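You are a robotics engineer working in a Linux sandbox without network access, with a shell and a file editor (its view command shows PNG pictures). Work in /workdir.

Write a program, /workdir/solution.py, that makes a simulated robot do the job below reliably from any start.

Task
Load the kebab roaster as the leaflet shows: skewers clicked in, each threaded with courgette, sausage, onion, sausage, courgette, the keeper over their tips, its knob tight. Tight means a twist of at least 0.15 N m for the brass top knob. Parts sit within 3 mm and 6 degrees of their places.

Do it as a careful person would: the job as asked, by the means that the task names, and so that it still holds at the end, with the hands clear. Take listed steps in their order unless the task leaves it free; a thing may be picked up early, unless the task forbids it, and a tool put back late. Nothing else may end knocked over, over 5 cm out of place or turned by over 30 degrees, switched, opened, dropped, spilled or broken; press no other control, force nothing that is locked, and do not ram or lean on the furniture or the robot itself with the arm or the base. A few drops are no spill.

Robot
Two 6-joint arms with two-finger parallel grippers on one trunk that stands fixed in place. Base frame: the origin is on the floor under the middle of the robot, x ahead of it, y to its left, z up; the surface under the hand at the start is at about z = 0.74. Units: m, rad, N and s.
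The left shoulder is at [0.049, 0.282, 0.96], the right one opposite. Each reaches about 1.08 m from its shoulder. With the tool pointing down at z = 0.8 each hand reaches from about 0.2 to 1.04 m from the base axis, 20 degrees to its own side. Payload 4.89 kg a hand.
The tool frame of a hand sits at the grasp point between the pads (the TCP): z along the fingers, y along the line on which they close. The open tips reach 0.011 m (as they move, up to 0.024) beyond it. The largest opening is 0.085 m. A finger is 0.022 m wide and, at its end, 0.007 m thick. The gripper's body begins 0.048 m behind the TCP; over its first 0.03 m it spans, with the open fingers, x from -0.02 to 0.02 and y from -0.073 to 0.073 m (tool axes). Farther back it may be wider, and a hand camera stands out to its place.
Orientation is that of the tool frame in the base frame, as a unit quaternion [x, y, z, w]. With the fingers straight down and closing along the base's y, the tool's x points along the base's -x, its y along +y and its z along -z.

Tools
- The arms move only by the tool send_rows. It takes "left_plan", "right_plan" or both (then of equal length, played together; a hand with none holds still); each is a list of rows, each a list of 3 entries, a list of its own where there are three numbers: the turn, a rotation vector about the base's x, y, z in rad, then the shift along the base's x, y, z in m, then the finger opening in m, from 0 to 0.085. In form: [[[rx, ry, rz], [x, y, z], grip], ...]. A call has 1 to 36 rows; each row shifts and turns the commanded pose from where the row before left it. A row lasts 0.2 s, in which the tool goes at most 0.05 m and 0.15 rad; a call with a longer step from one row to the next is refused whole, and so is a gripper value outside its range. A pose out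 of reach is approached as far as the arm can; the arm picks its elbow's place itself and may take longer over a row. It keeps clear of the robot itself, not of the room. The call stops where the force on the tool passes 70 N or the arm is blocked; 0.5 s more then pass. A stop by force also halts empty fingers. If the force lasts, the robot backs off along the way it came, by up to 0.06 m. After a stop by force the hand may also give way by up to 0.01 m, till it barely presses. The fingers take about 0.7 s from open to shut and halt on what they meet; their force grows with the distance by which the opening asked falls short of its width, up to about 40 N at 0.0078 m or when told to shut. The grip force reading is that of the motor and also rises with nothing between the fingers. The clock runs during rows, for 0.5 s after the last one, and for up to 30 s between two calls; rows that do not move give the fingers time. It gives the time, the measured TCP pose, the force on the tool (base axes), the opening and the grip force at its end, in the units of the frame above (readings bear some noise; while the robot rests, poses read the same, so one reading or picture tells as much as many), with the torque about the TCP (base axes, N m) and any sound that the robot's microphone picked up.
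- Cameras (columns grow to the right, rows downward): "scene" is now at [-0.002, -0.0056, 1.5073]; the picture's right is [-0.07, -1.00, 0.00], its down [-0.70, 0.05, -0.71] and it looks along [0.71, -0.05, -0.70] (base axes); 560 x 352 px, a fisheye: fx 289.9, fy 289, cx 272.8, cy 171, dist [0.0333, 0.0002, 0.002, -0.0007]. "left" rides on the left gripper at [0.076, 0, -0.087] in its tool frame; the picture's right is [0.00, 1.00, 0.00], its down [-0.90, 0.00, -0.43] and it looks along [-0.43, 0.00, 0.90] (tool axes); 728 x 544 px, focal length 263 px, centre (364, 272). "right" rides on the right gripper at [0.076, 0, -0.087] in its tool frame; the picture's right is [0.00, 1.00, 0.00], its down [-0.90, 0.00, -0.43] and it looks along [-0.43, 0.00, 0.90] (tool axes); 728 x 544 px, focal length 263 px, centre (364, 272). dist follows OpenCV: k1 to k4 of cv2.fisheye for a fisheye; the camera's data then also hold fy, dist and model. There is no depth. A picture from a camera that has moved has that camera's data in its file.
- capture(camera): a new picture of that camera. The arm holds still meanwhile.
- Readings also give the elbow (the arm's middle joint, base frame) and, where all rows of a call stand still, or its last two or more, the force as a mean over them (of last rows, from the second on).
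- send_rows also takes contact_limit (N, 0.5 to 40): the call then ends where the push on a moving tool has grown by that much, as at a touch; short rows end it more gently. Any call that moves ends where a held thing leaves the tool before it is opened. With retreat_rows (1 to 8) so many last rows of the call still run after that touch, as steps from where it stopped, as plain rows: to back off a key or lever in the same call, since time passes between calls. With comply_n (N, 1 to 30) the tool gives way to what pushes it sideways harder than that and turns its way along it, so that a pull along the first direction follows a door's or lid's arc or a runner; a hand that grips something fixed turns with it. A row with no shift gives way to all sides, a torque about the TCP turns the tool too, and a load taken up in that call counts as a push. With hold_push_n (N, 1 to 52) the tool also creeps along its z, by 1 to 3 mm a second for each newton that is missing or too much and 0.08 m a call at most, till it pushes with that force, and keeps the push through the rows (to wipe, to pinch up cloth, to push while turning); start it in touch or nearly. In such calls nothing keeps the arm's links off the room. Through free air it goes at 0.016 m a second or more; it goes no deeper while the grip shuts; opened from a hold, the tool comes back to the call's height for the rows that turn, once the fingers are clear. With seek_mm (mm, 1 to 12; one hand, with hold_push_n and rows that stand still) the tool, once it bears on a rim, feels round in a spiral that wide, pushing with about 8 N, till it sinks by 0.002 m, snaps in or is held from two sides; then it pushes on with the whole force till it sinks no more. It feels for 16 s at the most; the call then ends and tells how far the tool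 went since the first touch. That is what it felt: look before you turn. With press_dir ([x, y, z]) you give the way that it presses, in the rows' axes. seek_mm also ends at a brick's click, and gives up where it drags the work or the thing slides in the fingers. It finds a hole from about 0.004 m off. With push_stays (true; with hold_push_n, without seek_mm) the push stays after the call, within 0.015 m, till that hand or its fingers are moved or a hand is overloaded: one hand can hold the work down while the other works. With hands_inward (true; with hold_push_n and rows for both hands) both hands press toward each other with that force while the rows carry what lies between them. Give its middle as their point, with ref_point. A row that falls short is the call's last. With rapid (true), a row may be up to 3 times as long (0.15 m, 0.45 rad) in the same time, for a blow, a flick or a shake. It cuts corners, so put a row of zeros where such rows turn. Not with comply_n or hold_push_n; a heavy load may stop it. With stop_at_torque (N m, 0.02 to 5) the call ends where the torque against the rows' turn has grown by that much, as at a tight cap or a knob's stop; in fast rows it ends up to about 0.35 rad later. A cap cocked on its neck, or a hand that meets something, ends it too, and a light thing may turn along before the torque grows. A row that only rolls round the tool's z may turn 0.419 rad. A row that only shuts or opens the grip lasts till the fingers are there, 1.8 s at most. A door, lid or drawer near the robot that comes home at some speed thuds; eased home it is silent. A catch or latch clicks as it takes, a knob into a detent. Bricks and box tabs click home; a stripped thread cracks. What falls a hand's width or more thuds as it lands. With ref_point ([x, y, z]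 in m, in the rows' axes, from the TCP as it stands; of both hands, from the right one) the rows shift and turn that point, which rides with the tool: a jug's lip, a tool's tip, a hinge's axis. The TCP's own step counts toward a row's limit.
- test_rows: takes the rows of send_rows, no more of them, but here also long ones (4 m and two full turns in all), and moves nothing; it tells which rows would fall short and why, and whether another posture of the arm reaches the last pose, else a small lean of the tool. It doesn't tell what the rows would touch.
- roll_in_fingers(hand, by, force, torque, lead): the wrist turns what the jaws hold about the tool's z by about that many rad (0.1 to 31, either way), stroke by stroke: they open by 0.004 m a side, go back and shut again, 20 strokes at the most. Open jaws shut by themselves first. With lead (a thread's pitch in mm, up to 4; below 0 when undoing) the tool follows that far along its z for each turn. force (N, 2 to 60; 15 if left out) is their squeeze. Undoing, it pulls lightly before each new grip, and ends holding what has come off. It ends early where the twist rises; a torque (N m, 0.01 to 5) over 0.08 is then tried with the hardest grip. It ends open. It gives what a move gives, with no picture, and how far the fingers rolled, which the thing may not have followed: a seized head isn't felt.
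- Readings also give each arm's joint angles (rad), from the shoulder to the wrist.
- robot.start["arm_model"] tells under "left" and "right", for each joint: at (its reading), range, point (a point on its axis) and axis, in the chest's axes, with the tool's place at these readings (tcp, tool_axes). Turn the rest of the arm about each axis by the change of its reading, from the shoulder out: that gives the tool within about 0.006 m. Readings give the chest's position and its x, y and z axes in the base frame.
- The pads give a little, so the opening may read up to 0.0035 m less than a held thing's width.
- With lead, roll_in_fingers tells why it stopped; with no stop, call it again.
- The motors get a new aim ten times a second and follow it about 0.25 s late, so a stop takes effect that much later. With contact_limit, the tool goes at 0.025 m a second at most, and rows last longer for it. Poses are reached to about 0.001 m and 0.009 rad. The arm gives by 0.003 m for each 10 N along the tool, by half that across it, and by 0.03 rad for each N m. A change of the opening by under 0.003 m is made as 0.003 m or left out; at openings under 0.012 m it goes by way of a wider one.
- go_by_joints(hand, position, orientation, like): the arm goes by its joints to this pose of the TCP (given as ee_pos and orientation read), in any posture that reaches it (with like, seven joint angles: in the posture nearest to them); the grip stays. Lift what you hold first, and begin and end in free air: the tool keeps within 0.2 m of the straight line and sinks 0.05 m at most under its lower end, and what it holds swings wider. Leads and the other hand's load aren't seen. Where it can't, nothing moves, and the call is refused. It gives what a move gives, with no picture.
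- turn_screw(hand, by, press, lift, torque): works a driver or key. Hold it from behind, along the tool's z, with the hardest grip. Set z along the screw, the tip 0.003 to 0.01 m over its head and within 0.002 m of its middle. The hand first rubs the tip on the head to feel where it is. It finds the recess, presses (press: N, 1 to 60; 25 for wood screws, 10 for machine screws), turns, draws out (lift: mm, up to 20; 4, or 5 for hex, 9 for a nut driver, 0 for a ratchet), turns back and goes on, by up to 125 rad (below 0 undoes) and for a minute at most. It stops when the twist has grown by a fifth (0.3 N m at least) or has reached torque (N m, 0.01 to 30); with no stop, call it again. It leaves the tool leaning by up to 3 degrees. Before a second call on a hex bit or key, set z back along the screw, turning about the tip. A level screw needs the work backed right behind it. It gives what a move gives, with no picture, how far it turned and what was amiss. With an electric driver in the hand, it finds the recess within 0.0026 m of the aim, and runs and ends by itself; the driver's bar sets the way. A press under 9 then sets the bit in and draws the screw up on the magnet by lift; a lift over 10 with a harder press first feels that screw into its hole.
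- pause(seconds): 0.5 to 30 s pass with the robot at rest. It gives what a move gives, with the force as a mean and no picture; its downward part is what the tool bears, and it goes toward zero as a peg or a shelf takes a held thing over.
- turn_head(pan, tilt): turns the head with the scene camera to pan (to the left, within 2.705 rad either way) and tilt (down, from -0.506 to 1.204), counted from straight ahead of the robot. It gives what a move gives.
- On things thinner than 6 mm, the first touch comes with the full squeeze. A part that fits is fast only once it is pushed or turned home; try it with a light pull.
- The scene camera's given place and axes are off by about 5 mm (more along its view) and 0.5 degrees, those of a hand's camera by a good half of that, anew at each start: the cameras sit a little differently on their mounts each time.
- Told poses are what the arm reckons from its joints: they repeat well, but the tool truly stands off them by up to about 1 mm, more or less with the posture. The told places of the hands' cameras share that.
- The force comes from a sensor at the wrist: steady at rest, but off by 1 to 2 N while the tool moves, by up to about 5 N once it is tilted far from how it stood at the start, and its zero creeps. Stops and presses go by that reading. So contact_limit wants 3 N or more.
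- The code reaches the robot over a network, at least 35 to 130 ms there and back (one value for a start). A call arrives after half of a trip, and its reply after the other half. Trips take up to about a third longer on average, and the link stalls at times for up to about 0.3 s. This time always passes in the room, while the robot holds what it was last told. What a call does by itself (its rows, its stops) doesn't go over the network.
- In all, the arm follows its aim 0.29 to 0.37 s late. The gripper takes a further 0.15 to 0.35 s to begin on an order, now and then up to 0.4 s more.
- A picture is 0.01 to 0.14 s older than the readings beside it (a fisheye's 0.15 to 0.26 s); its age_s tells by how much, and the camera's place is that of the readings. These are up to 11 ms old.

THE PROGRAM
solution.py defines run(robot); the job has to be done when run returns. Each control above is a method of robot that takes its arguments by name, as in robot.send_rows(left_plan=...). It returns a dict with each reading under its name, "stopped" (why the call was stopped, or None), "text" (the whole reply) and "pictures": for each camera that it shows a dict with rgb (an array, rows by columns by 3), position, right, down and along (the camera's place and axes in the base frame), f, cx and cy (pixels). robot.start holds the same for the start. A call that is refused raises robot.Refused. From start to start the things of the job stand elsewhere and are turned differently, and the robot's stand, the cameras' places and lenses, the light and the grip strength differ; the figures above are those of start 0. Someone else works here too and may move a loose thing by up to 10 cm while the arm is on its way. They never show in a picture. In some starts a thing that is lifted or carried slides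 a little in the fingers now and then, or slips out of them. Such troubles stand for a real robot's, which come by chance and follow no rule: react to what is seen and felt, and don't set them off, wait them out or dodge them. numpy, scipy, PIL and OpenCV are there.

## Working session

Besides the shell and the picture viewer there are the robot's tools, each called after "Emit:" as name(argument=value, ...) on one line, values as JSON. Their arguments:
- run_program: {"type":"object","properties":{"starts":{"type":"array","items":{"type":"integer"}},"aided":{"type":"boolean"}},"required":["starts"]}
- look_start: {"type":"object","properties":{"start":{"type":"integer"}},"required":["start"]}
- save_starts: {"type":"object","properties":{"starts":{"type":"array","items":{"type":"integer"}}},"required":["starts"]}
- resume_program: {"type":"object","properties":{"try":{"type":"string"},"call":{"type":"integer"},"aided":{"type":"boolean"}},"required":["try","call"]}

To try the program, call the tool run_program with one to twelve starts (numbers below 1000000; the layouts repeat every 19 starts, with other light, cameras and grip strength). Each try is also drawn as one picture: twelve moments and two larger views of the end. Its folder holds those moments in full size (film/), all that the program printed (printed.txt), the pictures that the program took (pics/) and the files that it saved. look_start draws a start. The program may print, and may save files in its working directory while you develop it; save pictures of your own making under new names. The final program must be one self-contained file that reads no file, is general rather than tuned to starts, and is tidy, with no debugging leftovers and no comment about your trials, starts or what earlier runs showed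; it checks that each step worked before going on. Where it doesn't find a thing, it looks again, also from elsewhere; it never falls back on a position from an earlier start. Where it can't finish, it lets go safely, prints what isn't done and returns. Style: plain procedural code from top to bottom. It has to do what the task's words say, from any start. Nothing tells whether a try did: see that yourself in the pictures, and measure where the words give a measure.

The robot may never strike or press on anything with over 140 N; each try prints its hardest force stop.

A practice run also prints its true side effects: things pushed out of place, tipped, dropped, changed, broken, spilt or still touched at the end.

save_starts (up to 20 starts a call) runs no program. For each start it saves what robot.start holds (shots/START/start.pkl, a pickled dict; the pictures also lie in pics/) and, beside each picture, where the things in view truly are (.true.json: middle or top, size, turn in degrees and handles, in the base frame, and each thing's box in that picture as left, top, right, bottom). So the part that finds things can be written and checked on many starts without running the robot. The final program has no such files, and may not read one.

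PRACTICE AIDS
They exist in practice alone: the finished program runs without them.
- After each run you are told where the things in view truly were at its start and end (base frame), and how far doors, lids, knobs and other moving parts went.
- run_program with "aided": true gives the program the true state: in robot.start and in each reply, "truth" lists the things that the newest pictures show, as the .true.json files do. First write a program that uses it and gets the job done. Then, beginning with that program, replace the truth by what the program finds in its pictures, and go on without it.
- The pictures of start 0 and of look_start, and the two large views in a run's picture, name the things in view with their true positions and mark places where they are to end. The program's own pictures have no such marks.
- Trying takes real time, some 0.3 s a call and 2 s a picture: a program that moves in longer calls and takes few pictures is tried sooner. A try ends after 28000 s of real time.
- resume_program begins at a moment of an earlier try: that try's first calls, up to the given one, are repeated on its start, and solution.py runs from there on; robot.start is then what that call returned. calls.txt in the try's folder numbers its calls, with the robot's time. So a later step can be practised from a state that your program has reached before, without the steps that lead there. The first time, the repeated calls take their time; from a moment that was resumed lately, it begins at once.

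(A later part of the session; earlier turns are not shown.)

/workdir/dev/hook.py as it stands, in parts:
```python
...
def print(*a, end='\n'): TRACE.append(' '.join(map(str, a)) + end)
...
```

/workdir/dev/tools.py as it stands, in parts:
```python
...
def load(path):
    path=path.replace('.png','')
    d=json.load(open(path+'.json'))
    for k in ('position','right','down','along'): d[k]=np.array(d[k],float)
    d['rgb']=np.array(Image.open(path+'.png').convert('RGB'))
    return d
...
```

```bash
cd /workdir && cmp solution.py runs/035_start212/solution.py && cmp solution.py runs/033_start200/solution.py && echo "same file as in both batches" && python3 - <<'E'
import glob,cv2,numpy as np,json
S=[212,213,214,215,216,217,218,300,401,502,603,704]
num=lambda p:int(p.split('/')[-1].split('_')[0])
tiles=[]
for s in S:
    f=sorted(glob.glob(f'runs/035_start{s}/pics/*.png'),key=num)[-1]
    im=cv2.imread(f)[150:480,190:540].copy()
    cv2.putText(im,f'{s} '+f.split('/')[-1],(5,18),0,0.55,(0,255,255),2); tiles.append(im)
cv2.imwrite('v/end_035.png',np.vstack([np.hstack(tiles[i:i+4]) for i in (0,4,8)]))
# recoveries: three level views from about 0.29 m over the board
for s in (212,213,215,300,603):
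    fs=sorted(glob.glob(f'runs/035_start{s}/pics/*.json'),key=num)[20:]
    D=[json.load(open(f)) for f in fs]; P=np.array([d['position'] for d in D])
    i=0; print('==',s)
    while i<len(P)-2:
        if (abs(P[i:i+3,2]-1.039)<0.012).all() and np.linalg.norm(P[i]-P[i+1])>0.06 and np.linalg.norm(P[i+2]-P[i+1])>0.06:
            print('  ',' '.join(f"{num(fs[k])}:{np.round(P[k],2).tolist()}".replace(' ','') for k in range(max(i-3,0),min(i+6,len(P))))); i+=3
        else: i+=1
    print('   first:',' '.join(f"{num(fs[k])}:{np.round(P[k],2).tolist()}".replace(' ','') for k in range(0,24)) if s in (212,213,215,300,603) else '')
E
```

```text
same file as in both batches
== 212
   464:[0.64,-0.12,1.02] 467:[0.58,0.45,0.86] 471:[0.58,0.43,0.81] 477:[0.57,0.4,1.04] 479:[0.5,0.33,1.04] 481:[0.58,0.25,1.04] 483:[0.57,0.25,0.94] 486:[0.5,0.32,0.94] 488:[0.57,0.4,0.94]
   first: 52:[0.66,-0.27,1.01] 55:[0.66,-0.27,0.94] 60:[0.66,-0.27,0.98] 63:[0.72,-0.24,0.97] 74:[0.72,-0.24,1.02] 78:[0.59,0.03,1.01] 83:[0.59,0.03,0.94] 86:[0.59,0.03,0.98] 89:[0.64,-0.12,0.97] 101:[0.64,-0.12,1.01] 105:[0.66,0.03,1.01] 109:[0.66,0.03,0.94] 112:[0.66,0.03,0.98] 115:[0.56,-0.12,0.97] 128:[0.56,-0.12,1.02] 133:[0.57,0.39,0.94] 135:[0.5,0.32,0.94] 137:[0.57,0.24,0.94] 140:[0.46,0.24,0.94] 142:[0.39,0.32,0.94] 144:[0.46,0.39,0.94] 147:[0.44,0.26,0.91] 150:[0.44,0.26,0.86] 154:[0.64,-0.12,1.02]
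== 213
   first: 52:[0.81,-0.22,1.01] 55:[0.81,-0.22,0.94] 59:[0.81,-0.22,0.98] 67:[0.59,0.05,0.98] 72:[0.85,-0.04,1.02] 83:[0.8,-0.06,1.02] 87:[0.8,-0.06,0.95] 95:[0.8,-0.06,1.02] 100:[0.73,0.08,1.0] 106:[0.73,0.08,0.93] 109:[0.73,0.08,0.97] 111:[0.85,0.06,0.96] 123:[0.85,0.06,1.0] 126:[0.8,0.08,1.0] 130:[0.8,0.08,0.93] 133:[0.8,0.08,0.97] 136:[0.69,-0.07,0.96] 146:[0.69,-0.07,1.0] 149:[0.94,0.35,0.94] 151:[0.87,0.28,0.94] 154:[0.94,0.2,0.94] 159:[0.57,0.15,0.92] 162:[0.57,0.15,0.87] 167:[0.87,-0.19,1.03]
== 215
   55:[0.6,0.13,1.01] 58:[0.67,0.05,1.04] 61:[0.6,0.13,1.04] 63:[0.67,0.2,1.04] 69:[0.66,-0.17,1.01] 74:[0.66,-0.17,0.94] 78:[0.66,-0.17,0.98]
   541:[0.55,-0.02,1.02] 544:[0.68,0.26,0.92] 547:[0.68,0.26,0.87] 553:[0.74,0.3,1.04] 555:[0.67,0.22,1.04] 558:[0.74,0.15,1.04] 560:[0.68,0.19,0.92] 563:[0.68,0.19,0.87] 570:[0.72,0.04,1.04]
   558:[0.74,0.15,1.04] 560:[0.68,0.19,0.92] 563:[0.68,0.19,0.87] 570:[0.72,0.04,1.04] 572:[0.64,0.12,1.04] 574:[0.72,0.2,1.04] 576:[0.72,0.24,0.92] 579:[0.72,0.24,0.87] 583:[0.61,0.0,1.05]
   first: 55:[0.6,0.13,1.01] 58:[0.67,0.05,1.04] 61:[0.6,0.13,1.04] 63:[0.67,0.2,1.04] 69:[0.66,-0.17,1.01] 74:[0.66,-0.17,0.94] 78:[0.66,-0.17,0.98] 80:[0.72,-0.14,0.97] 91:[0.72,-0.14,1.02] 96:[0.66,0.13,1.01] 101:[0.66,0.13,0.94] 104:[0.66,0.13,0.98] 106:[0.64,-0.02,0.97] 114:[0.64,-0.02,0.97] 128:[0.64,-0.02,1.01] 131:[0.62,0.08,1.02] 136:[0.62,0.08,0.94] 139:[0.62,0.08,0.98] 142:[0.56,-0.02,0.97] 153:[0.56,-0.02,1.02] 156:[0.53,0.35,0.94] 158:[0.46,0.42,0.94] 161:[0.53,0.5,0.94] 164:[0.45,0.3,0.91]
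== 300
   175:[0.72,-0.18,1.02] 178:[0.52,0.1,0.92] 182:[0.52,0.1,0.86] 189:[0.6,0.17,1.04] 192:[0.53,0.09,1.04] 194:[0.6,0.02,1.04] 197:[0.62,0.35,0.91] 201:[0.62,0.35,0.86] 205:[0.56,-0.07,1.03]
   246:[0.64,-0.07,1.02] 256:[0.64,-0.07,1.02] 260:[0.59,-0.41,0.92] 263:[0.66,-0.48,1.04] 265:[0.59,-0.41,1.04] 267:[0.66,-0.33,1.04] 270:[0.59,-0.26,0.91] 273:[0.59,-0.26,0.86] 277:[0.72,0.05,1.02]
   387:[0.73,-0.18,1.02] 390:[0.47,-0.65,0.85] 395:[0.47,-0.63,0.81] 403:[0.61,-0.15,1.04] 405:[0.53,-0.23,1.04] 407:[0.61,-0.31,1.04] 409:[0.51,-0.24,0.91] 412:[0.51,-0.24,0.86] 416:[0.64,-0.07,1.03]
   first: 52:[0.66,-0.22,1.01] 57:[0.66,-0.22,0.94] 60:[0.66,-0.22,0.98] 63:[0.64,-0.07,0.97] 75:[0.64,-0.07,1.02] 80:[0.59,0.08,1.01] 85:[0.59,0.08,0.94] 88:[0.59,0.08,0.98] 91:[0.64,-0.06,0.97] 103:[0.64,-0.07,1.02] 107:[0.66,0.08,1.01] 111:[0.66,0.08,0.94] 114:[0.66,0.08,0.98] 117:[0.56,-0.07,0.97] 129:[0.56,-0.07,1.02] 132:[0.46,0.04,0.94] 135:[0.39,0.11,0.94] 137:[0.46,0.19,0.94] 140:[0.45,0.21,0.91] 143:[0.45,0.21,0.86] 147:[0.64,-0.06,1.02] 156:[0.64,-0.07,1.02] 159:[0.53,0.33,0.91] 162:[0.53,0.33,0.86]
== 603
   369:[0.74,0.08,1.03] 378:[0.74,0.08,1.02] 382:[0.81,-0.17,0.93] 386:[0.8,-0.03,1.04] 389:[0.73,-0.1,1.04] 391:[0.8,-0.18,1.04] 395:[0.75,0.02,0.92] 400:[0.75,0.02,0.87] 404:[0.82,0.2,1.03]
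   532:[0.66,0.08,1.02] 535:[0.75,0.44,0.92] 539:[0.75,0.44,0.87] 545:[0.78,0.17,1.04] 547:[0.71,0.1,1.04] 549:[0.78,0.02,1.04] 551:[0.73,0.25,0.92] 555:[0.72,0.25,0.87] 559:[0.73,0.14,1.05]
   first: 55:[0.7,0.23,1.01] 58:[0.69,0.23,0.94] 62:[0.69,0.23,0.98] 65:[0.74,0.09,0.97] 78:[0.74,0.09,1.02] 81:[0.76,0.23,1.02] 86:[0.76,0.23,0.94] 89:[0.76,0.23,0.98] 92:[0.74,0.08,0.97] 105:[0.74,0.08,1.02] 110:[0.76,-0.07,1.01] 113:[0.76,-0.07,0.94] 117:[0.76,-0.07,0.98] 120:[0.66,0.08,0.97] 131:[0.65,0.08,1.01] 136:[0.56,0.37,0.94] 138:[0.49,0.3,0.94] 140:[0.56,0.22,0.94] 142:[0.56,0.41,0.94] 145:[0.49,0.48,0.94] 147:[0.56,0.56,0.94] 150:[0.53,0.31,0.92] 154:[0.53,0.31,0.86] 158:[0.74,0.08,1.03]
```

View /workdir/v/end_035.png

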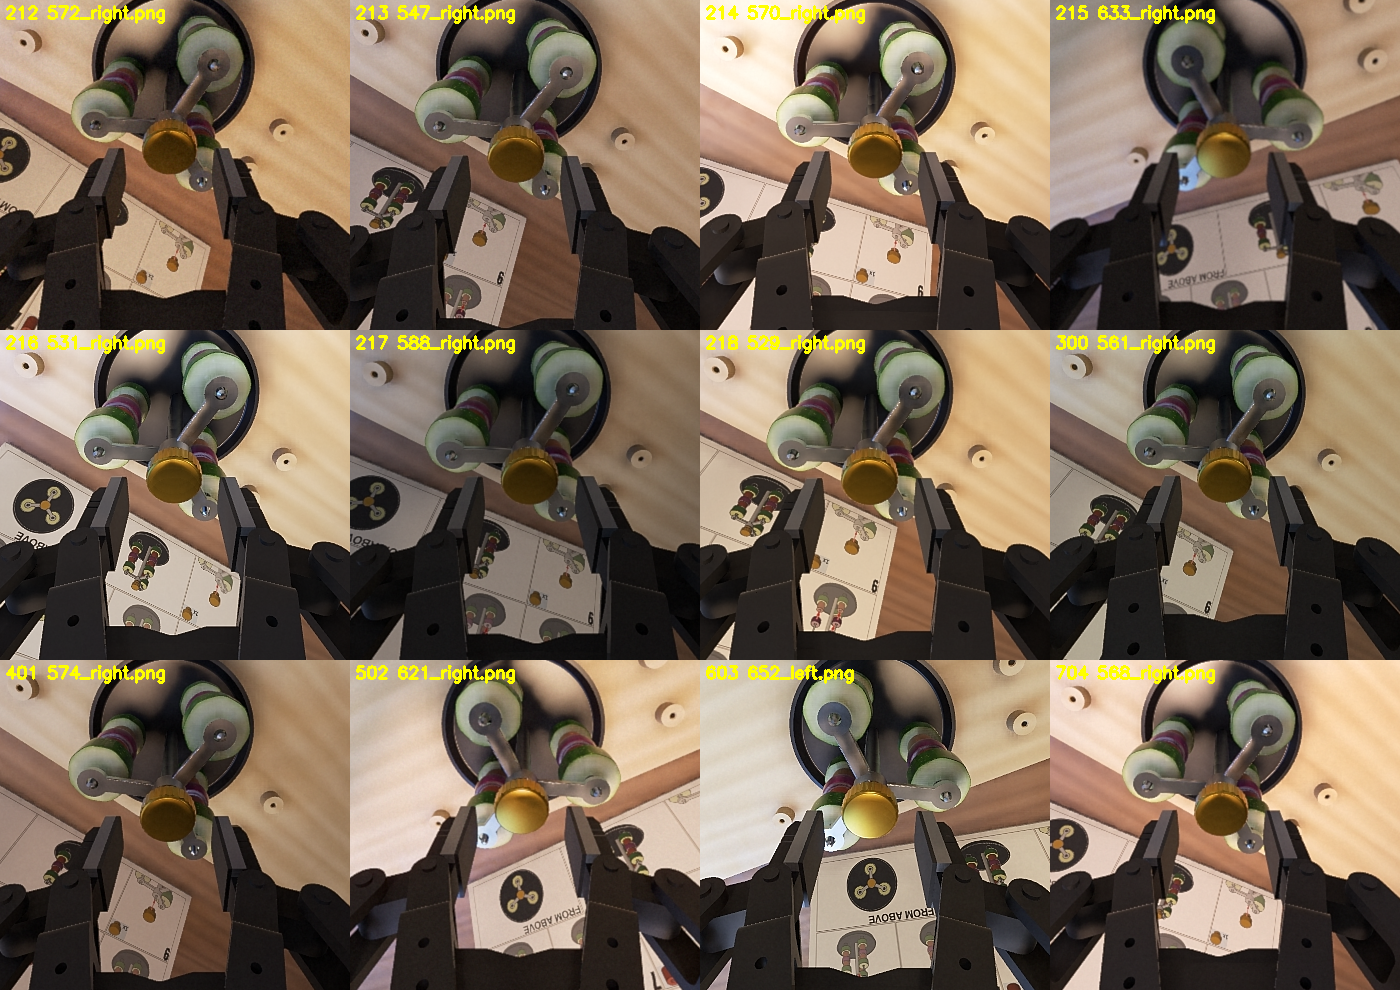

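```bash
cd /workdir && python3 - <<'E'
import glob,cv2,numpy as np
pairs=[(212,471,479),(215,547,555),(215,563,572),(300,182,192),(300,395,405),(603,539,547),(213,59,67),(213,72,87)]
t=[]
for s,*ns in pairs:
    for n in ns:
        f=glob.glob(f'runs/035_start{s}/pics/{n:03d}_*.png')[0]
        im=cv2.resize(cv2.imread(f)[60:480,100:630],(350,277),interpolation=cv2.INTER_AREA)
        cv2.putText(im,f'{s} {n}',(5,18),0,0.55,(0,255,255),2); t.append(im)
cv2.imwrite('v/retry_035.png',np.vstack([np.hstack(t[i:i+4]) for i in range(0,16,4)]))
E
grep -h "Trying" runs/033_*/printed.txt runs/035_*/printed.txt | sort | uniq -c; grep -nE "open\(|pickle|truth|start[0-9]|TODO|debug" solution.py; wc -l solution.py
```

```text
      2 Trying again: the courgette is not where it was.
      2 Trying again: the hand was stopped as it rose.
      7 Trying again: the hand was stopped on its way.
      1 Trying again: the knob is not where it was.
      1 Trying again: the onion is not where it was.
      5 Trying again: the sausage is not where it was.
      1 Trying again: the sausage would not go in.
      1 Trying again: the skewer can't be made out in the hand.
      2 Trying again: the skewer is not where it was.
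1621 solution.py
```

View /workdir/v/retry_035.png

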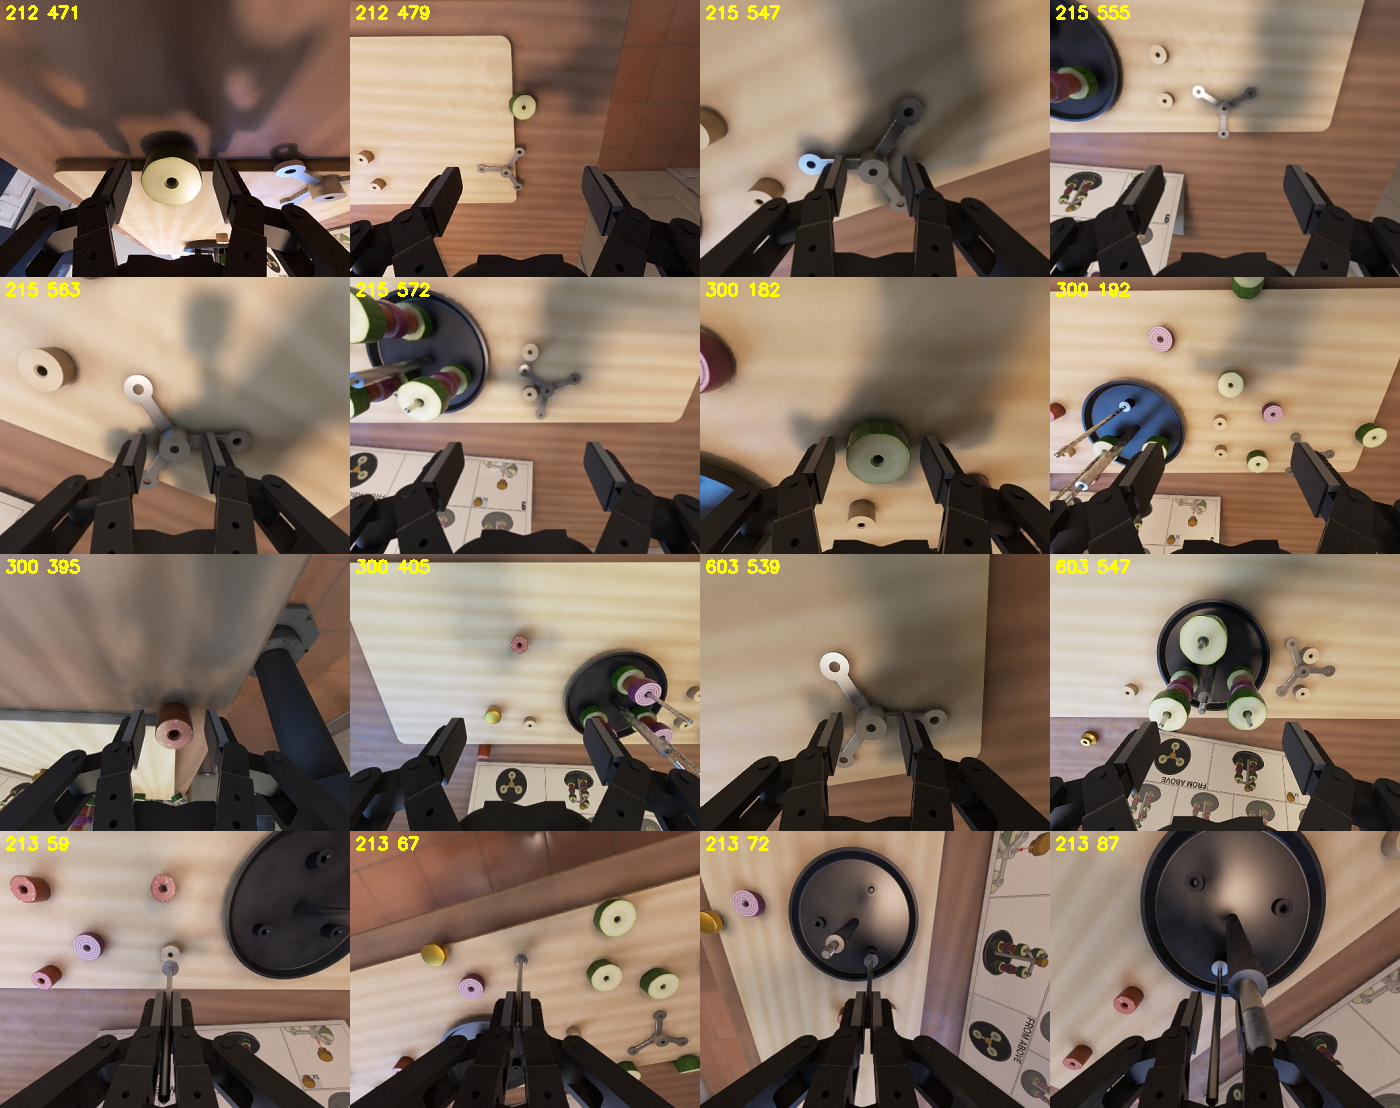

